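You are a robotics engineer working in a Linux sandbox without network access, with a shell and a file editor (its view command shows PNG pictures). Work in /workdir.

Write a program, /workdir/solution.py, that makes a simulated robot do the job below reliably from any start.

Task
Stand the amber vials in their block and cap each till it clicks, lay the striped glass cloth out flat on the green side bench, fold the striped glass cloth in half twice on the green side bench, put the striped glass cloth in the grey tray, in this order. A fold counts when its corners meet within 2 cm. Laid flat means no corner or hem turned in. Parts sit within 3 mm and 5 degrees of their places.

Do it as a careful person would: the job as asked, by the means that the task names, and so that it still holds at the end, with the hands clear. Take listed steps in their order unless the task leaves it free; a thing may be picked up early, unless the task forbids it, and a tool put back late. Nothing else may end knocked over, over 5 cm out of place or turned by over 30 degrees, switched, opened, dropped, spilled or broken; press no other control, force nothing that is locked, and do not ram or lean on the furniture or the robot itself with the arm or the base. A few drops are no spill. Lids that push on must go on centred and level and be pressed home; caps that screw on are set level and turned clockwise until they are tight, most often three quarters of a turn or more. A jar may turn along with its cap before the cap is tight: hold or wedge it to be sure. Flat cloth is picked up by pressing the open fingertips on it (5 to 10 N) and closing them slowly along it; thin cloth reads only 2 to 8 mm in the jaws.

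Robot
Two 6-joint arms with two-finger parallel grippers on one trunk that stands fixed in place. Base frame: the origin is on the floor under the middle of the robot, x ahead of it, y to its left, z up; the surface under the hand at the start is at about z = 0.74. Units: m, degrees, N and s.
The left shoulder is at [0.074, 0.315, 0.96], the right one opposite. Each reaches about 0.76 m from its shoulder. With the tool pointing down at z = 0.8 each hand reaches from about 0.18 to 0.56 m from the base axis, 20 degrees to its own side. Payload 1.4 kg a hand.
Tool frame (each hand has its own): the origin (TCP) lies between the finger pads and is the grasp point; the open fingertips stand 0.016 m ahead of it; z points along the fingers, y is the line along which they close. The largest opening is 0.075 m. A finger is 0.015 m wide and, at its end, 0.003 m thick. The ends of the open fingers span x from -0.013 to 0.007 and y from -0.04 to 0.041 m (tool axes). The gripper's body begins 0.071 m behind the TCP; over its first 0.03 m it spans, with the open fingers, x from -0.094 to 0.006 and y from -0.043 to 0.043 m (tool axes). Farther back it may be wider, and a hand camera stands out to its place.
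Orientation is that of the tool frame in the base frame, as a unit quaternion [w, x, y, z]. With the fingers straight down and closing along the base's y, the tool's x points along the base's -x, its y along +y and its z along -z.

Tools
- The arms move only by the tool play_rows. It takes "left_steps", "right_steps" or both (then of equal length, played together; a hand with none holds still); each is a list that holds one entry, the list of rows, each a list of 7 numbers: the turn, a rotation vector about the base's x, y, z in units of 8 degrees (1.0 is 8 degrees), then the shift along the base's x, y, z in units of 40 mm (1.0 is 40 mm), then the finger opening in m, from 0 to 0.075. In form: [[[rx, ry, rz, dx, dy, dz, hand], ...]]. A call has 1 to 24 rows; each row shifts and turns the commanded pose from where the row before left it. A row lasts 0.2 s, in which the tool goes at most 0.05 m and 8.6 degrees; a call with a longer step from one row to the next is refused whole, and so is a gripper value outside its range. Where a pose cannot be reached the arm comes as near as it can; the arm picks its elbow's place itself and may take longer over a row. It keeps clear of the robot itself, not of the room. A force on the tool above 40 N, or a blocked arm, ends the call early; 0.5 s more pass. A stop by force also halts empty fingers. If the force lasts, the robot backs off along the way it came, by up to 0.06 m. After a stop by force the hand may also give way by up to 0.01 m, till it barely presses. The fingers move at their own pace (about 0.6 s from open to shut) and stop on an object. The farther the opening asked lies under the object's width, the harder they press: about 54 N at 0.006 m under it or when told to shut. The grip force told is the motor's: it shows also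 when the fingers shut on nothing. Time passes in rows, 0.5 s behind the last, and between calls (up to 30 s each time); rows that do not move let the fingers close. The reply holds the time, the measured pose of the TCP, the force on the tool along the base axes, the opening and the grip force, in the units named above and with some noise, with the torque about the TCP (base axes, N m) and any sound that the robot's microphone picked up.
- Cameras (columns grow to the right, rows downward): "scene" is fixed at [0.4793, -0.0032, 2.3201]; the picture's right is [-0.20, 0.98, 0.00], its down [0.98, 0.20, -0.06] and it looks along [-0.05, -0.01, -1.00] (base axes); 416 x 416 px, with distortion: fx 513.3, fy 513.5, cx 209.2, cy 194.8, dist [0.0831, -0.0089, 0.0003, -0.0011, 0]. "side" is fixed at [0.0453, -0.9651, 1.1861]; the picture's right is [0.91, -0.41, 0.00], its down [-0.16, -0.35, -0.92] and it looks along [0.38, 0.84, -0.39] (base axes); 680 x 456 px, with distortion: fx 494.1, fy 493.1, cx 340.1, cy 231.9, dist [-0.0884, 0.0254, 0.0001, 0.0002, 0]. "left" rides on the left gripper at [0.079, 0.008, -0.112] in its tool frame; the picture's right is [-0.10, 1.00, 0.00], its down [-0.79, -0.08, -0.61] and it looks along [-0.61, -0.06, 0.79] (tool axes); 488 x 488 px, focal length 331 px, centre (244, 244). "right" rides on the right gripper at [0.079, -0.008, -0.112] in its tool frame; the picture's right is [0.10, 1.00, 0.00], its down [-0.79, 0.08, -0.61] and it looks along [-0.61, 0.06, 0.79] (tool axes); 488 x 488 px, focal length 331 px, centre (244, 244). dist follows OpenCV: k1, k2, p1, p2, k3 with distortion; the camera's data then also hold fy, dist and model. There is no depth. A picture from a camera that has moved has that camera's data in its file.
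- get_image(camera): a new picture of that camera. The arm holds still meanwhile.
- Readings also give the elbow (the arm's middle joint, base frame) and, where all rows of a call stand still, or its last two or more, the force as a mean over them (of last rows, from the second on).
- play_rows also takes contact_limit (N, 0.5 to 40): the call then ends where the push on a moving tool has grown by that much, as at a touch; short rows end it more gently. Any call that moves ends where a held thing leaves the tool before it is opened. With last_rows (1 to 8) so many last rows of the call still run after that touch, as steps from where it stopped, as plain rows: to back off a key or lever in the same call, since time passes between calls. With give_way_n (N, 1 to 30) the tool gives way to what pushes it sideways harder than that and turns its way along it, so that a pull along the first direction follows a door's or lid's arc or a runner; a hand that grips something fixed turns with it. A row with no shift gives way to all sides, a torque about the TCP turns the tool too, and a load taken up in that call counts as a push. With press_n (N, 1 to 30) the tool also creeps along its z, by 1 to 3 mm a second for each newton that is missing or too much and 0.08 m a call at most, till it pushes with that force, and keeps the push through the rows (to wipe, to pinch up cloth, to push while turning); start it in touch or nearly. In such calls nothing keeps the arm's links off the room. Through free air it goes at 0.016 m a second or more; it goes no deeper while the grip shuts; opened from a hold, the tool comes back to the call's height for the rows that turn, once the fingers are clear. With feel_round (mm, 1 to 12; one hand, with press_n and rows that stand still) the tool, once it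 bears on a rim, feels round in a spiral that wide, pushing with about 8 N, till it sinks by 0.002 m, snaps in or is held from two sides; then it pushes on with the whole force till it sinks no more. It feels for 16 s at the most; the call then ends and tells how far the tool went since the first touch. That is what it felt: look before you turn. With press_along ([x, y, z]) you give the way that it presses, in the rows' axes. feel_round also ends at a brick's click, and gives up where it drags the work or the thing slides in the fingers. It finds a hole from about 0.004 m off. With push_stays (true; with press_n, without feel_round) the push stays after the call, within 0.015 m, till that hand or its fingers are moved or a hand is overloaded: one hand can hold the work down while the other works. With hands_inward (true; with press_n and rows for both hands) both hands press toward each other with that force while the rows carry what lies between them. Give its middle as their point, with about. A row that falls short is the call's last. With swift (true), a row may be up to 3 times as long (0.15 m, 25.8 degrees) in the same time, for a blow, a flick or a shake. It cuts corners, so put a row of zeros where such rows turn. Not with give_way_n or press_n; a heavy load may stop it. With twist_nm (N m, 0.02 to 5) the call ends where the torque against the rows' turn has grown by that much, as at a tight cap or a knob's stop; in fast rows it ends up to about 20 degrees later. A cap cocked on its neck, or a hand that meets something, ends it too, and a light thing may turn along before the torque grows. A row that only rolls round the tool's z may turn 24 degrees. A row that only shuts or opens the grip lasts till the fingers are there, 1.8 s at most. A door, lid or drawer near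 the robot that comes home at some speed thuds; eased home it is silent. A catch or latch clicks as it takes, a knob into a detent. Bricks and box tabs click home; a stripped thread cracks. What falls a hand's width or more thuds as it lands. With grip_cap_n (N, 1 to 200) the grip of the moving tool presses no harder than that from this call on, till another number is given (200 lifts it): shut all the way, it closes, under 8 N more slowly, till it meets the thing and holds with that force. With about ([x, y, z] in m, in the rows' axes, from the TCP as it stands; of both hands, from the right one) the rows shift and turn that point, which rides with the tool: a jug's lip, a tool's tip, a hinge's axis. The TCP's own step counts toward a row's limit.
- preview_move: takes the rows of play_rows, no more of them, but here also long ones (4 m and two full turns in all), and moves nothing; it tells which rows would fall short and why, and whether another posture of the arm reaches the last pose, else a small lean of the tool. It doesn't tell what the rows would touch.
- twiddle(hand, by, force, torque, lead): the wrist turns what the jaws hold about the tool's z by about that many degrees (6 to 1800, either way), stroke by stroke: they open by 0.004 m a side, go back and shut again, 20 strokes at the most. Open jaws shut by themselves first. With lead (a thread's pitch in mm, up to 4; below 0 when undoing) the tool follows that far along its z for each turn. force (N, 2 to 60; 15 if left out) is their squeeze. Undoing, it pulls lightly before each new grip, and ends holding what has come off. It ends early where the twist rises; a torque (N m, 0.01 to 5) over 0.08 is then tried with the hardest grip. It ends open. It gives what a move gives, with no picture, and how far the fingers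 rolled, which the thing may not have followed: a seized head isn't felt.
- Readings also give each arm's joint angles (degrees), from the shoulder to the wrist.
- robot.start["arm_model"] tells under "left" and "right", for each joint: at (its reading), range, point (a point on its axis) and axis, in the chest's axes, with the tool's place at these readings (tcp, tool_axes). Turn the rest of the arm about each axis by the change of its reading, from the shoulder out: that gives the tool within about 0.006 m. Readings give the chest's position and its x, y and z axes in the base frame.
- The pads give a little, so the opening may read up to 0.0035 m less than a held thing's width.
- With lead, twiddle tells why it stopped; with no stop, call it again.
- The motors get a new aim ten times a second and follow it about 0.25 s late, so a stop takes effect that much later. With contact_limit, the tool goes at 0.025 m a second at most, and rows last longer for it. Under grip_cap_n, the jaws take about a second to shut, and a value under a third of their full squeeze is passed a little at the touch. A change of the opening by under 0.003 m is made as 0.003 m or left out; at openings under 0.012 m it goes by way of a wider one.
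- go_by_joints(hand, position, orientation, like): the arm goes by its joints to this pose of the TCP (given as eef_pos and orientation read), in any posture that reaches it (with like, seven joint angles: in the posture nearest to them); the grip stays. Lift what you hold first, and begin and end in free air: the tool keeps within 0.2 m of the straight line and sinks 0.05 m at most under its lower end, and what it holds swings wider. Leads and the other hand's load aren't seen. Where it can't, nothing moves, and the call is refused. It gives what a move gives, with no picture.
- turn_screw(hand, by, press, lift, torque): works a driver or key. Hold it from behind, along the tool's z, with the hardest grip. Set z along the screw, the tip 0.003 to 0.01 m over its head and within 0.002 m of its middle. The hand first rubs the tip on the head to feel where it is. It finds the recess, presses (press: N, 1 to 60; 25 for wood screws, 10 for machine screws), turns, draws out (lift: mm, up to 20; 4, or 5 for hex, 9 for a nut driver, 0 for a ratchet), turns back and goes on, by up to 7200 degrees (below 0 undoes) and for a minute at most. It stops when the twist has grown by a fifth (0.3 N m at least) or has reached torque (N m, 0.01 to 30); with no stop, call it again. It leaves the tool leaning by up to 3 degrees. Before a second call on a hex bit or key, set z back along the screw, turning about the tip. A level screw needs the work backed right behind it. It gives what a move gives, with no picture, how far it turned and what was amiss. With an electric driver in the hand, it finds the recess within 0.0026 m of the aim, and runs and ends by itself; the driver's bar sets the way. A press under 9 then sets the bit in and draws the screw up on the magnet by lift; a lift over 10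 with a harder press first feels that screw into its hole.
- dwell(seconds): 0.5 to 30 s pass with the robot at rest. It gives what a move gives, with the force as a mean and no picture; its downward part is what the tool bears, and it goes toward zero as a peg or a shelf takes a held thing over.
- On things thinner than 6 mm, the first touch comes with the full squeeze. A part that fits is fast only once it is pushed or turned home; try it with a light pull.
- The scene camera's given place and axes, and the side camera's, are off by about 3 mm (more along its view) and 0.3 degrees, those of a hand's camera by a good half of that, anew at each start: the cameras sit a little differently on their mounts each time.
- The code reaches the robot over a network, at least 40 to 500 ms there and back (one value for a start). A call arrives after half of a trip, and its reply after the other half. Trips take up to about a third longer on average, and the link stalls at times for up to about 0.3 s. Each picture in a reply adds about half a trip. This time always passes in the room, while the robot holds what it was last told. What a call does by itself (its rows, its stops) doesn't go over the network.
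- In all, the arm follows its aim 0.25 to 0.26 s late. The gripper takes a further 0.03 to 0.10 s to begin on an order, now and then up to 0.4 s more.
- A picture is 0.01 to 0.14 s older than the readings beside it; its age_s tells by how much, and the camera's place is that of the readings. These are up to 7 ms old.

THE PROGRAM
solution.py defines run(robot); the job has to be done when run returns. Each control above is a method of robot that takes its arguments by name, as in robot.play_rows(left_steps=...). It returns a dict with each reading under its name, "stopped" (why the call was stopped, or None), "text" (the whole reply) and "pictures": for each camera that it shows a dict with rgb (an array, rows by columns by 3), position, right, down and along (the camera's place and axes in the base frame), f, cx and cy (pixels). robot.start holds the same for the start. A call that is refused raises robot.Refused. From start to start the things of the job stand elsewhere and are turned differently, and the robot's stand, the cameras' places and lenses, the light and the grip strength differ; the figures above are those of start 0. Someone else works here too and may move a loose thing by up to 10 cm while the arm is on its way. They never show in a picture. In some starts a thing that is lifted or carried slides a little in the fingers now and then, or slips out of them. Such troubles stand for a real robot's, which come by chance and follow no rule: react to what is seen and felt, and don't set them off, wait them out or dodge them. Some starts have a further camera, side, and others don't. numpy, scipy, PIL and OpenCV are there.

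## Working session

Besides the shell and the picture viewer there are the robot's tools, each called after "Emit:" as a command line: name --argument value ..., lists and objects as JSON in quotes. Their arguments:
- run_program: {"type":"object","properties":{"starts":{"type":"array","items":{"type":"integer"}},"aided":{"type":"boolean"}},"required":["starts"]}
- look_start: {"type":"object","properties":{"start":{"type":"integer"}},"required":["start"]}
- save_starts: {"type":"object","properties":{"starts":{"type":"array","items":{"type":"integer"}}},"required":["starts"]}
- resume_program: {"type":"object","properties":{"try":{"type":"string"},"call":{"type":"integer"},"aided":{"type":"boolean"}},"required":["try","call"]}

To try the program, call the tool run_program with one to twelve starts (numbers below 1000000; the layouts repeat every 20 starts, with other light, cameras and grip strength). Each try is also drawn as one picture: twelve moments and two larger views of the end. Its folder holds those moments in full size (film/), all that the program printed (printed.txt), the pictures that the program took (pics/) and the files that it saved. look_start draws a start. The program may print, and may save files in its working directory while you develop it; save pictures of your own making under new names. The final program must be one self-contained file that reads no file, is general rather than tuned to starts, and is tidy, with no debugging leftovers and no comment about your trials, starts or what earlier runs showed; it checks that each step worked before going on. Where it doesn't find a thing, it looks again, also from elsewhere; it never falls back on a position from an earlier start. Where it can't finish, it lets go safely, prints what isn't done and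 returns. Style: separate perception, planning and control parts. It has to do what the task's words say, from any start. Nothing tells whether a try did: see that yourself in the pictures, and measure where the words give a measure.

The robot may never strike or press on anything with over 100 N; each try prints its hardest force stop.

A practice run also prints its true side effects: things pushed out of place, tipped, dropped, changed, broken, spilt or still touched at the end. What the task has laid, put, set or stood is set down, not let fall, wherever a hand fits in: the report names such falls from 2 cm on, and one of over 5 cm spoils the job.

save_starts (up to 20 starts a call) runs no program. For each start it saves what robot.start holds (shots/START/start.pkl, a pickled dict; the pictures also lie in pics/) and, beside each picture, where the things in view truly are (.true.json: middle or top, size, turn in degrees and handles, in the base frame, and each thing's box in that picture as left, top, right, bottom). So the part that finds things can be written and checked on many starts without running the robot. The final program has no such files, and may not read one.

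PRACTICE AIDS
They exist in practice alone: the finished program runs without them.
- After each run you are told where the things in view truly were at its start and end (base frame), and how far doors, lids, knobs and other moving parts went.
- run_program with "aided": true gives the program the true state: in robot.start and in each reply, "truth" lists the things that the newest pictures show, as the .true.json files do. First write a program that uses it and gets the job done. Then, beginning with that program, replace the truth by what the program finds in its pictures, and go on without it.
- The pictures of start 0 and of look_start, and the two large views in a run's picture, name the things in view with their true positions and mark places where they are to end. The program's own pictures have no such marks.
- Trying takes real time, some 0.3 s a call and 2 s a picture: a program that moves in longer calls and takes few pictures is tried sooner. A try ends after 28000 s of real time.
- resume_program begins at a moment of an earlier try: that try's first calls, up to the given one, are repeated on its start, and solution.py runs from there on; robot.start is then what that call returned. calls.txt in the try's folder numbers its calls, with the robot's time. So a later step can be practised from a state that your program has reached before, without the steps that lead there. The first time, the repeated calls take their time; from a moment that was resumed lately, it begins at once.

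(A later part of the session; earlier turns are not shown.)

```bash
cd /workdir; ls; wc -l src/*.py src_023/*.py dev/*.py | tail -80; cat dev/mk.sh
```

```text
__pycache__
dev
pics
runs
shots
solution.py
src
src_018
src_020
src_022
src_023
start0
     9 dev/sheet.py
     9 dev/sides.py
    11 dev/t_b.py
    11 dev/t_b2.py
    19 dev/t_body.py
     3 dev/t_body2.py
    30 dev/t_c.py
    21 dev/t_clear.py
    13 dev/t_col.py
    11 dev/t_cor.py
    10 dev/t_cor2.py
    15 dev/t_cross.py
    32 dev/t_cross2.py
     9 dev/t_cross3.py
    20 dev/t_d.py
    13 dev/t_diag.py
     8 dev/t_e.py
    21 dev/t_ear.py
    17 dev/t_edge.py
    16 dev/t_f.py
    21 dev/t_f1.py
    24 dev/t_f2.py
    43 dev/t_fit.py
    11 dev/t_flat.py
    20 dev/t_fold.py
    13 dev/t_g.py
    17 dev/t_g2.py
    11 dev/t_h.py
    10 dev/t_hang.py
    13 dev/t_heap.py
    12 dev/t_hist.py
    11 dev/t_hung.py
    17 dev/t_j.py
    27 dev/t_k.py
    45 dev/t_k2.py
    15 dev/t_lag.py
     8 dev/t_lay.py
     6 dev/t_lay2.py
     7 dev/t_look.py
    11 dev/t_m.py
    23 dev/t_map.py
    27 dev/t_mid.py
    15 dev/t_o.py
    13 dev/t_p.py
    23 dev/t_pair.py
    18 dev/t_pair2.py
    25 dev/t_pinch.py
    59 dev/t_pnp.py
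    13 dev/t_pol.py
    11 dev/t_pol2.py
    21 dev/t_probe.py
    25 dev/t_probe2.py
    16 dev/t_probe3.py
    20 dev/t_probe4.py
    32 dev/t_probe5.py
    10 dev/t_q1.py
    19 dev/t_r2.py
    25 dev/t_roll.py
    28 dev/t_room.py
     6 dev/t_room2.py
     9 dev/t_s.py
     7 dev/t_seam.py
    12 dev/t_seam2.py
     9 dev/t_seam3.py
    13 dev/t_seam4.py
    24 dev/t_stiff.py
    18 dev/t_str.py
     9 dev/t_tail.py
    14 dev/t_tip.py
    10 dev/t_v.py
    19 dev/t_v2.py
    16 dev/t_w.py
    11 dev/t_x.py
    24 dev/t_z.py
    28 dev/t_z2.py
    66 dev/x_cloth.py
    28 dev/x_core.py
    87 dev/x_log.py
     9 dev/zoom.py
  7227 total
#!/bin/bash
# mk.sh exp [rundir]: builds solution.py for an experiment
cd /workdir
cat src/a_geom.py src/b_cam.py src/b_survey.py src/b_things.py $(ls src/b_u*.py src/[c-e]_*.py 2>/dev/null) dev/x_log.py > solution.py
if [ -n "$2" ]; then python3 - "$2" >> solution.py <<'PY'
import pickle,sys
s=pickle.load(open(sys.argv[1]+'/log.pkl','rb'))[0][2]
print('START0=',repr(pickle.dumps(s)))
PY
fi
cat dev/$1.py >> solution.py
python3 -m py_compile solution.py
```

```bash
cd /workdir; cat src/e_ucloth.py
```

```text
# =====================================================================================================
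# The job: making room for the cloth
# =====================================================================================================

OPT = dict(cap=200.0, press=8.0, wide2=0.075, share=0.5, lean2=22, scoop_wide=0.045, roll=50, under=0.012, stay=1.0, lean3=25,
           lean1=22, wide1=0.05)


class Mover:
    """Slides the tray or the block along the bench, and back again."""

    def __init__(self, tips, mark, hand):
        self.tips, self.arms, self.model, self.hand = tips, tips.arms, tips.arms.model[hand], hand
        self.mark, self.home = mark, None
        if hand == "right":
            self.name, self.size, self.top = "tray", TRAY_SIZE, TRAY_TOP - 0.01
            self.handle, self.heading, self.width = vec(0, TRAY_SIZE[1] / 2 - 0.003, BENCH_Z + 0.012), 0.0, 0.003
        else:
            self.name, self.size, self.top = "block", BLOCK_SIZE, BLOCK_TOP
            self.handle, self.heading, self.width = vec(0, 0, BENCH_Z + 0.007), -90.0, BLOCK_SIZE[0]

    def rim(self):
        return self.mark.placed(rectangle(self.size, self.top, 0.01, 0.0)[0])

    def fits(self, view):
        view = copy.copy(view)
        view.clear = view.clear.copy()
        if self.name == "block":
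            hide_vials(view, self.mark)
        return self.mark.follow(view, (14, 8, 4, 2)) > 0.5

    def find(self):
        """Looks where it stands now."""
        mark, before = self.mark, self.mark.pose
        for turn in (0, 30, -30):
            pose = gaze(self.model, at_height(before, self.top), 0.2 + 0.8 * max(self.size), turn, 0, 130)
            if pose is None:
                continue
            self.tips.go({self.hand: pose})
            view = self.arms.picture(self.hand)
            for start in (before, None):
                mark.pose = find_box(view, self.size, self.top, range(-45, 46, 5))[1] if start is None else start
                if mark.pose is not None and self.fits(view):
                    note(self.name, mark.pose, turn, start is None)
                    return
        mark.pose = before
        raise Trouble("the %s was not found" % self.name)

    def slide(self, goal):
        arms, hand, wide = self.arms, self.hand, min(self.width + 0.027, OPEN)
        heading = nearest_heading(self.model, at_height((self.mark.pose + goal) / 2, BENCH_Z), self.heading)
        for tilt in range(0, 46, 5):
            poses = [(self.mark.placed(self.handle, (*pose, 0)) - R @ TIP, R) for pose in np.linspace(self.mark.pose, goal, 5)
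                     for R in [tool_axes(np.degrees(pose[2]) + heading, tilt)]]
            if min(self.model.margin(p + z * UP, R) for p, R in poses for z in (0, 0.07)) > 3:
                break
        else:
            raise Trouble("the %s is out of reach" % self.name)
        self.tips.go({hand: (poses[0][0] + 0.035 * UP, poses[0][1])}, wide)
        arms.settle(hand, within=0.002)
        stopped = arms.move(hand, *poses[0], speed=0.04)
        if not stopped and arms.pose(hand)[0][2] < poses[0][0][2] + 0.008:
            arms.send({hand: [(*arms.told[hand], opening) for opening in (*np.linspace(wide, self.width, 4), 0, 0)]}, grip_cap_n=200)
            note("  rim", arms.opening(hand))
            if arms.opening(hand) > max(self.width - 0.005, 0.0005):
                arms.through([{hand: pose} for pose in poses[1:]], speed=0.06)
            arms.relax(hand)
            arms.hold({hand: wide}, rows=2)
        arms.move(hand, *moved(self.model, arms.goal[hand], 0.07 * UP), speed=0.08)
        self.mark.pose = vec(*goal)

    def bring(self, goal):
        self.home = self.mark.pose if self.home is None else self.home
        for slack in (1.0, 1.0, 1.3, 1.6, 2.0):
            if norm((self.mark.pose - goal) / (0.015, 0.012, 0.08)) < slack:
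                return
            if slack < 2:
                self.slide(goal)
                self.find()
        raise Trouble("the %s could not be moved" % self.name)

    def put_back(self):
        if self.home is not None:
            self.find()
            self.bring(self.home)


# =====================================================================================================
# The job: the cloth
# =====================================================================================================

class ClothWork:
    """Spreads the cloth, folds it twice and puts it in the tray."""

    def __init__(self, place):
        self.arms, self.survey, self.models = place.arms, place.survey, place.models
        self.tips = Fingertips(self.arms)
        self.tray, self.block = Mover(self.tips, self.survey.tray, "right"), Mover(self.tips, self.survey.block, "left")
        self.edge = self.survey.bench.pose[0]
        self.centre = vec(max(self.edge + 0.025, 0.28) + CLOTH_WIDTH / 2, max(self.survey.ends[0] + 0.51, -0.04), BENCH_Z)

    def spot(self, ahead=0.0, left=0.0, height=0.0):
        """A point measured from the middle of the cloth's place."""
        return self.centre + (ahead, left, height)

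    def make_room(self):
        """Slides the block and the tray out of the cloth's place."""
        tray, block = self.survey.tray, self.survey.block
        left, right = self.centre[1] + 0.28, self.centre[1] - 0.345
        self.tips.park("left")
        if self.block.rim()[:, 1].min() < left - 0.01:
            self.block.find()
            self.block.bring(block.pose + (0, left + 0.005 - self.block.rim()[:, 1].min(), 0))
            self.tips.park("left")
        self.tray.find()
        goal = vec(max(self.edge + 0.18, 0.44), max(right - TRAY_SIZE[1] / 2, self.survey.ends[0] + 0.105), 0)
        if self.tray.rim()[:, 1].max() > goal[1] + TRAY_SIZE[1] / 2 + 0.01 or norm((tray.pose - goal) / (0.05, 0.1, 0.3)) > 1:
            self.tray.bring(goal)

    def room(self):
        posts = [(x, y, 0.026, VIAL_TOP) for x, y, _ in self.survey.block.placed(hole_centres())]
        return Room(posts + [(x, y, 0.004, TRAY_TOP) for x, y, _ in self.tray.rim()], self.survey)

    def nearer_hand(self, point):
        return min(HANDS, key=lambda hand: self.models[hand].distance(point))

    def views(self, targets, rest=1):
        """Pictures from above of {hand: point}."""
        poses = {h: gaze(self.models[h], p, 0.42, -self.models[h].radial(p), 0, 110) for h, p in targets.items()}
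        poses = {hand: pose for hand, pose in poses.items() if pose is not None}
        if poses:
            self.tips.go(poses)
            self.arms.hold(dict.fromkeys(poses, OPEN), rows=rest)
        return [self.arms.picture(hand) for hand in poses]

    def look(self, shift=0.0):
        """Maps the cloth, looking on where its outline runs out of sight or where it is not found."""
        views = [view for ahead, rest in ((-0.11, 7), (0.09, 1))
                 for view in self.views({h: self.spot(ahead, 0.17 * SIDE[h] + shift) for h in HANDS}, rest)]
        elsewhere = [at_height(self.survey.tray.pose, BENCH_Z), self.spot(0, 0.45), self.spot(-0.22), self.spot(0.25)]
        for _ in range(6):
            seen = ClothMap(views, self.survey)
            if not seen.found() or self.survey.tray.covers(seen.outline, TRAY_SIZE, 0.015).sum() > 25:
                seen = ClothMap(views, self.survey, in_tray=True)
            unseen = seen.unseen_rim() if seen.found() else []
            if seen.found() and len(unseen) < 8 or not seen.found() and not elsewhere:
                break
            target = unseen[len(unseen) // 2] if seen.found() else elsewhere.pop(0)
            hand = self.nearer_hand(target)
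            self.tips.park(other(hand))
            views += self.views({hand: target}, 4)
        show(seen, "look", views)
        if not seen.found():
            raise Trouble("the cloth was not found")
        return seen

    # ----- spreading -----

    def lay(self, paths, speed=0.2):
        """Takes the hanging cloth to the start of the paths, lets it come to rest and lays it."""
        self.tips.carry({h: shifted(path[0], 0.01 * UP) for h, path in paths.items()}, speed=0.12)
        self.arms.hold(dict.fromkeys(paths, 0.0), rows=4)
        self.tips.carry(*[dict(zip(paths, places)) for places in zip(*paths.values())][1:], speed=speed)

    def trail(self, hand):
        """Lets the cloth hang from one hand and lays it out in a line, so that its lowest corner shows."""
        tips, side, model = self.tips, SIDE[hand], self.models[hand]
        end = turned(model, self.centre + (0.11, 0.24 * side, 0), 0.0)
        for back in np.arange(0.2, -0.1, -0.02):
            way = end[:3] - vec(max(self.edge + 0.08, 0.3), self.centre[1] - back * side, BENCH_Z)
            path = plan_lay(end, unit(way), 0.55, norm(way))
            if reachable(model, path):
                break
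        tips.park(other(hand))
        tips.carry({hand: shifted(end, (0.4 - end[0], 0.1 * side - end[1], 0.4)) if tips.tip(hand)[2] > BENCH_Z + 0.2
                    else np.r_[at_height(tips.tip(hand), BENCH_Z + 0.3), tips.angles[hand][0], 0, 0]},
                   {hand: shifted(path[0], 0.11 * unit(way) + 0.02 * UP)})
        self.lay({hand: path})
        tips.release(hand)

    def hang(self, places, wide):
        """Pinches the cloth with one hand and trails it. Tells where that hand let go."""
        (hand,) = places
        self.tips.park(other(hand))
        self.tips.pinch(places, wide + 0.005)
        self.trail(hand)
        return at_height(self.tips.tip(hand), BENCH_Z)

    def pair(self, centre, apart, headings, tilt=0.0):
        return {h: turned(self.models[h], centre + SIDE[h] * apart / 2 * LEFT, headings[h], tilt) for h in HANDS}

    def stretch(self, height, headings):
        """Lifts the cloth with both hands and parts them until it is taut. Tells how far apart they then are."""
        tips, centre, apart = self.tips, self.spot(-0.03, 0, height), self.tips.apart() - 0.025
        between = (tips.tip("left") + tips.tip("right") + centre) / 3
        tips.carry({h: shifted(tips.place(h), 0.06 * UP + 0.008 * unit(between - tips.tip(h))) for h in HANDS},
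                   self.pair(centre, apart, headings))
        while tips.apart() > apart - 0.014 and apart < 0.6:
            apart += 0.025
            tips.carry(self.pair(centre, apart, headings))
        note("  taut %.3f %.3f" % (apart, tips.apart()))
        return tips.apart()

    def lay_down(self, ends, way, top, speed=0.2, lean=0.0):
        """Lays what hangs from the hands, with as long a run as the arms and the bench allow."""
        farthest = min(0.76, self.edge + BENCH_DEPTH - 0.05)
        for run in np.arange(top + 0.17, 0.1, -0.015):
            paths = {h: plan_lay(end, way, top, run, lean) for h, end in ends.items()}
            if all(0.21 < path[0][0] < farthest and reachable(self.models[h], [shifted(path[0], 0.01 * UP)] + path)
                   for h, path in paths.items()):
                break
        note("  lay", way[0], "top %.3f run %.3f" % (top, run))
        self.lay(paths, speed)

    def spread_by(self, grasp, places, wide):
        """Takes the cloth by two tips, stretches it and lays it so that it trails."""
        tips = self.tips
        tips.pinch(places, wide)
        headings = {h: places[h][3] + grasp.turn(h) for h in HANDS}
        apart = self.stretch(0.36 if grasp.side else 0.42, headings)
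        way = 1 if grasp.side < 0 else -1
        end = self.spot(way * (CLOTH_WIDTH / 2 - 0.02), 0.0 if grasp.side else -0.02)
        ends = self.pair(end, apart + 0.012 * abs(grasp.side), headings)
        self.lay_down(ends, way * AHEAD, 0.31 if grasp.side or apart < 0.5 else 0.26)
        if grasp.side:
            tips.smooth_out(HANDS, wide)
        else:
            tips.release(*HANDS)

    def spread(self, seen, shunned):
        """Works the cloth from a heap to a diagonal, from there to a long edge, and by its edges till it lies flat."""
        best, stale, diagonals, misses, held = 0.0, 0, 0, 0, None
        for step in range(30):
            quad = Quad(seen)
            tell_quad(quad)
            if quad.is_flat():
                return quad
            best, stale = max(best, seen.area), 0 if seen.area > best + 0.04 else stale + 1
            edges = [grasp for grasp in edge_grasps(seen) if stale < (7 if grasp.merit > 2 else 3)]
            pairs = far_grasps(seen) if diagonals < 2 and (step or seen.area > 0.4) else []
            choice, wide = None, 0.045 + 0.012 * (misses % 3)
            for grasps in (edges, pairs, single_grasps(seen, self.models, held)):
                choice = choice or plan_grasp(self.models, self.room(), grasps, shunned, 0.62 * wide)
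            if choice is None:
                raise Trouble("the cloth is out of reach")
            grasp, places = choice
            mark_places(places); vary("edge" if grasp.side else "pair" if len(places) > 1 else "hang", grasp)
            try:
                held = self.spread_by(grasp, places, wide) if len(places) > 1 else self.hang(places, wide)
                best, diagonals, misses, shunned = best * abs(grasp.side), (diagonals + 1) * (len(places) > 1 and not grasp.side), 0, []
            except Trouble as trouble:
                note("TROUBLE", trouble)
                misses, shunned = misses + 1, shunned + [tip.point for tip in grasp.tips.values()]
                self.let_go()
            seen = self.look()
        raise Trouble("the cloth could not be laid flat")

    # ----- folding and putting away -----

    def fold_lengthwise(self, quad):
        """Lifts the cloth by the middles of its short hems and lays it down doubled, the crease toward the robot."""
        tips, ends, wide = self.tips, quad.crease_line(), OPT["wide1"]
        left = unit(ends["left"] - ends["right"])
        places = {h: bench_place(self.models[h], ends[h] - 0.02 * SIDE[h] * left, bearing(-SIDE[h] * left)) for h in HANDS}
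        if any(place is None for place in places.values()):
            raise Trouble("the cloth's short hems are out of reach")
        mark_places(places); note("  midline", [np.round(ends[h][:2] * 1e3).tolist() for h in HANDS])
        tips.pinch(places, wide)
        hang, apart = (CLOTH_WIDTH - wide) / 2, norm((places["left"] - places["right"])[:3]) + 0.004
        crease = vec(max(self.edge + 0.03, 0.3), self.centre[1], BENCH_Z)
        ends = self.pair(crease, apart, {h: -90 * SIDE[h] for h in HANDS}, PINCH_TILT)
        tips.carry({h: shifted(tips.place(h), (hang + 0.02) * UP) for h in HANDS}, speed=0.1)
        truth("turned", None)
        self.lay_down(ends, -AHEAD, hang + 0.008, 0.12, OPT["lean1"])
        tips.release(*HANDS)

    def lift_middle(self, quad, height):
        tips, hand = self.tips, "right"
        (left, _), (right, _) = quad.end(1, OPT["share"]), quad.end(-1, OPT["share"])
        place = bench_place(self.models[hand], (left + right) / 2, bearing(left - right) - 90)
        if place is None:
            raise Trouble("the cloth's middle is out of reach")
        mark_places({0: place}); note("  middle", np.round(place, 3))
        tips.park("left")
        tips.pinch({hand: place}, OPT["wide2"], OPT["press"])
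        tips.carry({hand: shifted(place, height * UP)}, speed=0.1)
        note("  up", np.round(tips.tip(hand) * 1e3), self.arms.opening(hand)); truth("up", hand)
        return place

    def lay_packet(self, hang, tilt, lean):
        end = vec(self.centre[0] - 0.06, max(self.tray.rim()[:, 1].max() + 0.13, -0.2), BENCH_Z, 0, tilt, 0)
        self.lay_down({"right": end}, -LEFT, hang + 0.008, 0.12, lean)
        truth("laid", "right")
        self.tips.release("right")

    def fold_across(self, quad):
        """Lifts the doubled cloth by its middle and lays it down doubled again, the new crease to the right."""
        hang = (CLOTH_LENGTH - OPT["wide2"]) / 2
        place = self.lift_middle(quad, hang + 0.02)
        self.lay_packet(hang, place[4], OPT["lean2"])

    def draw_out(self, quad):
        ends = {h: quad.end(SIDE[h]) for h in HANDS}
        places = {h: bench_place(self.models[h], point + 0.045 * inward, bearing(inward)) for h, (point, inward) in ends.items()}
        self.tips.draw_apart(places, max(CLOTH_LENGTH - norm(ends["left"][0] - ends["right"][0]), 0) / 2 + 0.01)

    def lift_packet(self, quad):
        tips, scoop = self.tips, Scoop(self.models["right"], *quad.end(-1))
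        tips.park("left")
        tips.scoop("right", scoop)
        mark_places({0: scoop.place})
        tips.carry({"right": shifted(tips.place("right"), 0.06 * scoop.inward + 0.23 * UP) * (1, 1, 1, 1, 0, 0)}, speed=0.12)
        note("  up", np.round(tips.tip("right") * 1e3), self.arms.opening("right")); truth("up", "right")

    def stow(self, quad):
        """Takes the folded cloth by its last crease and draws it over the tray's rim into the tray."""
        tips, tray = self.tips, self.survey.tray
        self.tray.find()
        self.lift_packet(quad)
        heading = np.degrees(tray.pose[2]) - 90
        path = [vec(*tray.placed((along, -0.008, BENCH_Z + height)), heading, 0, share * OPT["lean3"])
                for along, height, share in ((0.2, 0.28, 0), (0.2, 0.245, 0), (0.08, 0.18, 0), (-0.03, 0.09, 0.6), (-0.112, 0.02, 1))]
        tips.carry({"right": path[0]}, speed=0.12)
        truth("carried", "right")
        tips.carry(*[{"right": place} for place in path[1:]], speed=0.1)
        truth("laid", "right")
        tips.release("right")

    def let_go(self):
        """After a step that did not work: lays down what is held, and frees the hands."""
        arms, tips = self.arms, self.tips
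        holders, shut = [hand for hand in HANDS if tips.holds(hand)], [hand for hand in HANDS if arms.jaws[hand] == 0]
        try:
            if holders and max(tips.tip(hand)[2] for hand in holders) < BENCH_Z + 0.05:
                tips.smooth_out(shut, 0.05)
            elif len(holders) == 1:
                self.trail(holders[0])
            elif holders:
                pairs = [self.pair(self.spot(ahead, 0, height), max(tips.apart() - 0.02, 0.24), dict.fromkeys(HANDS, 0.0))
                         for ahead, height in ((-0.07, 0.35), (0.1, 0.015))]
                tips.carry(*pairs)
        except Trouble as trouble:
            note("TROUBLE in let_go", trouble)
        low = [hand for hand in HANDS if arms.jaws[hand] == 0]
        if low:
            tips.release(*low)
```

```bash
cd /workdir; cat src/d_ucloth.py; cat src/c_uplan.py
```

```text
class Fingertips:
    """Pinches cloth, carries it and lets it go."""

    def __init__(self, arms):
        self.arms, self.angles = arms, {hand: np.zeros(3) for hand in HANDS}

    def place(self, hand):
        p, R = self.arms.goal[hand]
        return vec(*(p + R @ TIP), *self.angles[hand])

    def tip(self, hand):
        p, R = self.arms.pose(hand)
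        return p + R @ TIP

    def apart(self):
        return norm(self.tip("left") - self.tip("right"))

    def holds(self, hand):
        return self.arms.jaws[hand] == 0 and self.arms.opening(hand) > 0.0002

    def through(self, stations, speed):
        stopped = self.arms.through(stations, speed=speed)
        if stopped:
            raise Trouble("the hands were stopped: " + stopped)

    def go(self, poses, jaws=OPEN):
        """Takes empty hands to {hand: pose}, well above all that is on the bench."""
        arms, height = self.arms, BENCH_Z + 0.12

        def high(hand, pose):
            return pose if pose[0][2] > height - 0.01 else moved(arms.model[hand], pose, (height - pose[0][2]) * UP)

        stations = [{h: high(h, arms.goal[h]) for h in poses if arms.goal[h][0][2] <= height - 0.01},
                    {h: (*high(h, pose), jaws) for h, pose in poses.items()},
                    {h: pose for h, pose in poses.items() if pose[0][2] <= height - 0.01}]
        self.through([station for station in stations if station], 0.22)

    def park(self, *hands):
        self.go({hand: lookout(self.arms.model[hand], 45, 45) for hand in hands})

    def carry(self, *stops, speed=0.15):
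        """Moves hands that hold the cloth through stops, each {hand: place}."""
        arms, hands = self.arms, list(stops[0])
        places = {h: np.array([self.place(h)] + [stop[h] for stop in stops]) for h in hands}
        steps = [np.diff(places[h], axis=0) for h in hands]
        seconds = np.max([np.maximum(np.linalg.norm(s[:, :3], axis=1) / speed, np.linalg.norm(s[:, 3:], axis=1) / 35)
                          for s in steps], axis=0)
        counts = np.maximum(np.ceil(seconds / ROW_TIME), 1).astype(int)
        poses = {h: plan_carry(arms.model[h], arms.goal[h], places[h], counts) for h in hands}
        if any(track is None for track in poses.values()):
            note(places)
            raise Trouble("a place is out of reach")
        self.angles.update({h: places[h][-1, 3:] for h in hands})
        stopped = arms.follow({h: [(p, R, 0.0) for p, R in poses[h]] for h in hands})
        if stopped:
            raise Trouble("the hands were stopped: " + stopped)
        if not all(map(self.holds, hands)):
            raise Trouble("the cloth slipped out of the fingers")

    def over(self, places, height):
        """The poses at this height over {hand: place}."""
        poses = {h: exact_pose(place) for h, place in places.items()}
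        return {h: (p + height * UP, R) if height < 0.021 else moved(self.arms.model[h], (p, R), height * UP)
                for h, (p, R) in poses.items()}

    def hover(self, places, wide):
        """Brings the open fingertips close over {hand: place}."""
        self.go(self.over(places, 0.05), wide)
        self.through([self.over(places, 0.015)], 0.1)
        self.arms.settle(*places, within=0.002)

    def rub(self, places, first, last, newtons, sweep=0 * UP):
        """Presses the fingertips down, slowly changes their opening, and lifts them a little.

        Two hands meanwhile move along the line between them, so that they neither pull nor push the cloth there."""
        arms, drift = self.arms, dict.fromkeys(places, sweep)
        for hand in places if len(places) > 1 else ():
            way = unit((places[other(hand)] - places[hand])[:3])
            drift[hand] = (first - last) / 2 * abs(direction(places[hand][3] + 90) @ way) * way
        self.through([self.over(places, -0.001)], 0.04)
        arms.push({h: -newtons * UP for h in places}, rows=2)
        note("  pressed", *[(h[0], np.round((self.tip(h) - places[h][:3]) * 1e3), np.round(places[h][3:5]), float(arms.force(h)[2]), round(float(arms.reading[h + '_ft_torque'] @ direction(places[h][3])), 2)) for h in places])
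        parts = np.r_[np.linspace(0, 1, int(abs(last - first) / 0.007) + 2)[1:], 1, 1, 1, 1]
        if arms.send({h: [(arms.told[h][0] + s * drift[h], arms.told[h][1], first + s * (last - first)) for s in parts] for h in places},
                     grip_cap_n=max(OPT["cap"], 1.4 * newtons)):
            arms.push({h: -newtons * UP for h in places}, rows=2)
            arms.hold({h: last for h in places}, rows=4)
        closed(self, places, last)
        self.through([self.over({h: shifted(place, drift[h]) for h, place in places.items()}, 0.02)], 0.06)
        self.angles.update({h: place[3:] for h, place in places.items()})

    def pinch(self, places, wide, newtons=8.0, sweep=0 * UP):
        self.hover(places, wide)
        self.rub(places, wide, 0.0, newtons, sweep)
        note("  lifted", *[(h[0], self.arms.opening(h)) for h in places])
        if not all(map(self.holds, places)):
            raise Trouble("the fingers did not catch the cloth")

    def scoop(self, hand, scoop):
        """Slides one fingertip along the bench under a crease, and shuts the other on it."""
        arms, place, wide = self.arms, scoop.place, scoop.wide
        if place is None:
            raise Trouble("the cloth's crease is out of reach")
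        before = {hand: shifted(place, -0.028 * scoop.inward)}
        self.hover(before, wide)
        self.through([self.over(before, 0.001)], 0.04)
        arms.push({hand: -3 * UP}, rows=2)
        p, R = arms.told[hand]
        track = [(p + s * 0.028 * scoop.inward, R, wide) for s in (0.25, 0.5, 0.75, 1, 1)]
        track += [(track[-1][0] + s * scoop.drift, R, (1 - s) * wide) for s in (0.15, 0.3, 0.45, 0.6, 0.8, 1, 1, 1, 1)]
        arms.send({hand: track[:5]})
        note("  under", np.round((self.tip(hand) - place[:3]) * 1e3), np.round(place[3:]), arms.force(hand)); truth("under", hand)
        arms.send({hand: track[5:]}, grip_cap_n=OPT["cap"])
        note("  shut", np.round((self.tip(hand) - place[:3]) * 1e3), arms.opening(hand))
        self.through([self.over({hand: shifted(place, scoop.drift)}, 0.02)], 0.06)
        self.angles[hand] = place[3:]
        note("  lifted", arms.opening(hand))
        if not self.holds(hand):
            raise Trouble("the fingers did not catch the cloth")

    def draw_apart(self, places, by):
        """Presses both hands' open fingertips on the cloth and draws them apart, each by so much."""
        arms = self.arms
        self.hover(places, 0.06)
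        self.through([self.over(places, -0.001)], 0.04)
        arms.push({h: -5 * UP for h in places}, rows=2)
        ways = {h: by * unit((places[h] - places[other(h)])[:3]) for h in places}
        parts = np.r_[np.linspace(0, 1, int(by / 0.01) + 2)[1:], 1]
        arms.send({h: [(arms.told[h][0] + s * ways[h], arms.told[h][1], 0.06) for s in parts] for h in places})
        note("  drawn", by, [np.round((self.tip(h) - places[h][:3] - ways[h]) * 1e3) for h in places])
        self.through([self.over({h: vec(*at_height(self.tip(h), BENCH_Z), *places[h][3:]) for h in places}, 0.02)], 0.06)

    def smooth_out(self, hands, wide):
        """Lets go of cloth that is held just over the bench, and draws out the pleat that the pinch made."""
        places = {h: bench_place(self.arms.model[h], at_height(self.place(h), BENCH_Z), *self.angles[h][:2]) for h in hands}
        if any(place is None for place in places.values()):
            return self.release(*hands)
        self.through([self.over(places, 0.008)], 0.06)
        self.rub(places, 0.0, wide, 5.0)

    def release(self, *hands):
        """Opens the fingers and draws them back."""
        arms = self.arms
        arms.send({h: [(*arms.told[h], opening) for opening in (0.008, 0.016, 0.025)] for h in hands})
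        arms.through([{h: moved(arms.model[h], arms.goal[h], 0.02 * UP - 0.035 * arms.goal[h][1][:, 2]) for h in hands}], speed=0.1)


# =====================================================================================================
# Planning: holding cloth. A place is (x, y, z, heading, tilt, roll) of a hand's fingertips.
# =====================================================================================================

TIP = vec(0.003, 0.0, 0.016)
AHEAD, LEFT = vec(1, 0, 0), vec(0, 1, 0)
SIDE = {"left": 1.0, "right": -1.0}
MOST_TWIST, PINCH_TILT = 108.0, 18.0


def other(hand):
    return HANDS[1 - HANDS.index(hand)]


def shifted(place, by):
    return place + np.r_[by, 0, 0, 0]


def least_angle(model, tip, axes_at, most):
    """The smallest angle at which the arm reaches the tip with these axes, or None."""
    def reached(angle):
        R = axes_at(angle)
        return model.margin(tip - R @ TIP, R) > 3

    good = next((angle for angle in sorted(range(-30, most + 1, 5), key=abs) if reached(angle)), None)
    if good:
        bad = good - 5 * np.sign(good)
        for _ in range(4):
            good, bad = ((good + bad) / 2, bad) if reached((good + bad) / 2) else (good, (good + bad) / 2)
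    return good


def bench_place(model, point, heading, tilt=None, roll=0.0):
    """The place on this point with a tilt as near to the wished one as the arm reaches, or None.

    Tilted fingertips catch cloth better, but close to the robot the wrist has no room for that."""
    tilt = np.interp(point[0], (0.25, 0.31), (0, PINCH_TILT)) if tilt is None else tilt
    beyond = at_height(point + 0.012 * direction(model.radial(point)), BENCH_Z + 0.02)
    extra = least_angle(model, beyond, lambda angle: tool_axes(heading, tilt + angle, roll), int(50 - tilt))
    return None if extra is None else vec(*point[:3], heading, tilt + extra, roll)


def nearest_heading(model, point, heading):
    """The heading or its opposite, whichever twists the wrist less."""
    return model.radial(point) + wrap(2 * (heading - model.radial(point))) / 2


def leaning(model, tip, axes):
    """The pose with the fingertips here and these axes, but leaning away from the arm's base as far as it must."""
    axis = np.cross(direction(model.radial(tip)), UP)

    def axes_at(angle):
        return rot(np.radians(angle) * axis) @ axes

    angle = least_angle(model, tip, axes_at, 45 if tip[2] < BENCH_Z + 0.04 else 100)
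    return None if angle is None else (tip - axes_at(angle) @ TIP, axes_at(angle))


def carry_pose(model, place):
    return leaning(model, place[:3], tool_axes(*place[3:]))


def moved(model, pose, by):
    """The pose shifted by so much, leaning if it must."""
    p, R = pose
    return leaning(model, p + R @ TIP + by, R) or (p + by, R)


def turned(model, point, heading, tilt=0.0):
    """The place at this point whose heading is as near to the given one as the wrist allows."""
    radial = model.radial(point)
    return vec(*point, radial + np.clip(heading - radial, -MOST_TWIST, MOST_TWIST), tilt, 0)


def reachable(model, places):
    return all(carry_pose(model, place) is not None for a, b in zip(places, places[1:]) for place in np.linspace(a, b, 4))


def plan_carry(model, start, stops, counts):
    """Poses from the start pose through the places, with so many rows from each to the next; None if out of reach."""
    places = np.vstack([np.linspace(a, b, count + 1)[1:] for a, b, count in zip(stops, stops[1:], counts)])
    poses = [carry_pose(model, place) for place in np.vstack([stops[0], places])]
    if any(pose is None for pose in poses):
        return None
    first = rotvec(start[1] @ poses[0][1].T)
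    fade = min(1 + np.degrees(norm(first)) / 5, len(places))
    axes = [rot(first * max(1 - row / fade, 0)) @ R for row, (_, R) in enumerate(poses)][1:]
    return [(place[:3] - R @ TIP, R) for place, R in zip(places, axes)]


def plan_pinch(model, room, point, wish, turn=0.0):
    """(cost, place) for a pinch at the point that closes about across the wished heading and is then turned by so much."""
    cloud, best = hand_cloud(model, 0.06), (np.inf, None)
    for change, flip in ((change, flip) for change in sorted(range(-90, 91, 15), key=abs) for flip in (0, 180)):
        twist = wrap(wish + change + flip - model.radial(point))
        cost = (change / 30) ** 2 + abs(twist) / 300 + max(abs(twist) - 100, abs(twist + turn) - 100, 0) / 20
        place = bench_place(model, point, model.radial(point) + twist) if cost < best[0] else None
        if place is not None and point[0] - 0.022 * abs(direction(place[3])[1]) > room.wall - BENCH_DEPTH + 0.003:
            gap = room.clearance(point + (cloud - TIP) @ tool_axes(*place[3:]).T)
            cost += abs(place[4] - PINCH_TILT) / 25 + (3 * max(1 - gap / 0.01, 0)) ** 2
            best = (cost, place) if cost < best[0] else best
    return best


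class Scoop:
    """A flat grip on a crease: the hand lies on its side, and the lower fingertip goes under the crease's bulge."""

    def __init__(self, model, edge, inward):
        self.wide, self.inward = OPT["scoop_wide"], inward
        heading, roll = bearing(inward) - 90, OPT["roll"]
        half = (self.wide / 2 + 0.003) * tool_axes(heading, 0, roll)[:, 1]
        self.place = bench_place(model, edge + OPT["under"] * inward + half, heading, 0.0, roll)
        self.drift = -OPT["stay"] * half


def plan_lay(end, way, top, run, lean=0.0):
    """Places for laying what hangs from this height, as the fingertips go so far along the way to the end.

    The path is shallowest where the cloth touches down, so that its hem trails and does not curl under."""
    roll = lean * np.sign(np.cross(way, direction(end[3]))[2])
    return [shifted(end, height * UP - back * way) + (0, 0, 0, 0, 0, share * roll) for back, height, share in
            ((run, top, 0), (0.55 * run + 0.014, 0.64 * top + 0.01, 0), (0.03, 0.027, 0.9), (0, 0.008 + 0.0002 * lean, 1))]


def exact_pose(place):
    R = tool_axes(*place[3:])
    return place[:3] - R @ TIP, R


def arm_gap(models, places):
    """The least distance between the two arms with the fingertips at these places or close over them."""
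    gaps = []
    for height in (0.0, 0.06):
        left, right = (models[h].balls(*exact_pose(shifted(places[h], height * UP))) for h in HANDS)
        gaps.append((np.linalg.norm(left[:, None, :3] - right[:, :3], axis=2) - left[:, 3:] - right[:, 3]).min())
    return min(gaps)


# =====================================================================================================
# Planning: where to take the cloth next in order to spread it
# =====================================================================================================

class Grasp:
    """Tips of the cloth to be pinched, {hand: tip}. For a long edge, side is 1 if the cloth lies beyond it, else -1."""

    def __init__(self, merit, tips, side=0):
        self.merit, self.tips, self.side = merit, tips, side

    def turn(self, hand):
        """How far the hand must turn, after the pinch, for the cloth to hang untwisted from left to right."""
        tip, across = self.tips[hand], self.tips[other(hand)].point - self.tips[hand].point
        return wrap(-90 * SIDE[hand] - bearing(tip.long if self.side and tip.is_corner() and tip.long @ across > 0 else across))


def tip_pairs(seen):
    return [dict(left=a, right=b) for a in seen.tips for b in seen.tips if a.point[1] - b.point[1] > 0.2]


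def edge_grasps(seen):
    """The long edges that show: by two like corners, or by a corner and the tip toward which its hem runs."""
    for tips in tip_pairs(seen):
        corner, end = sorted(tips.values(), key=lambda tip: -tip.match)
        way, length = unit(end.point - corner.point), norm(end.point - corner.point)
        if not corner.is_corner() or not 0.28 < length < 0.505:
            continue
        across = np.cross(unit(tips["left"].point - tips["right"].point), UP)
        side = np.sign((corner.short - corner.long * (corner.short @ way)) @ across)
        hem = max(seen.shows_hem(corner.point, end.point, side * across),
                  seen.shows_hem(corner.point, corner.point + 0.33 * corner.long, corner.short) - 0.2)
        askew = np.degrees(np.arccos(np.clip(corner.long @ way, -1, 1)))
        if end.is_corner() and end.red_hem == corner.red_hem and end.long @ way < 0 and askew < 60 and hem > 0.1:
            yield Grasp(1 + corner.match + 2 * end.match + hem / 2 - 2 * abs(length - CLOTH_LENGTH), tips, side)
        elif end.match < 0.8 and askew < 25 and hem > 0.4 and length > 0.34:
            yield Grasp(corner.match + hem - 5 * abs(length - CLOTH_LENGTH) - askew / 50, tips, side)


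def far_grasps(seen):
    """Pairs of tips that lie far apart."""
    return [Grasp(10 * length + 0.4 * sum(tip.is_corner() for tip in tips.values()), tips) for tips in tip_pairs(seen)
            for length in [norm(tips["left"].point - tips["right"].point)] if length > 0.32]


def single_grasps(seen, models, last):
    """Single tips: corners and those that stick out far, but not the one that was held last."""
    middle = seen.cells.mean(axis=0)
    return [Grasp(10 * norm(tip.point - (middle if last is None else last)) + tip.is_corner(), {hand: tip})
            for tip in seen.tips for hand in [min(HANDS, key=lambda hand: models[hand].distance(tip.point))]]


def plan_grasp(models, room, grasps, shunned, depth):
    """(grasp, {hand: place}) for the best of the grasps that the hands can make, or None."""
    def worth(grasp):
        return grasp.merit - sum(norm(tip.point - point) < 0.025 for tip in grasp.tips.values() for point in shunned) / 2

    best = (-np.inf, None)
    for grasp in sorted(grasps, key=worth, reverse=True)[:8]:
        if worth(grasp) > best[0]:
            plans = {hand: plan_pinch(models[hand], room, tip.point + depth * tip.inward, bearing(tip.inward),
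                                      grasp.turn(hand) if len(grasp.tips) > 1 else 0.0) for hand, tip in grasp.tips.items()}
            places, cost = {hand: plan[1] for hand, plan in plans.items()}, sum(plan[0] for plan in plans.values())
            if cost < 25 and (len(places) == 1 or arm_gap(models, places) > 0.012) and worth(grasp) - cost / 15 > best[0]:
                best = (worth(grasp) - cost / 15, (grasp, places))
    return best[1]
```

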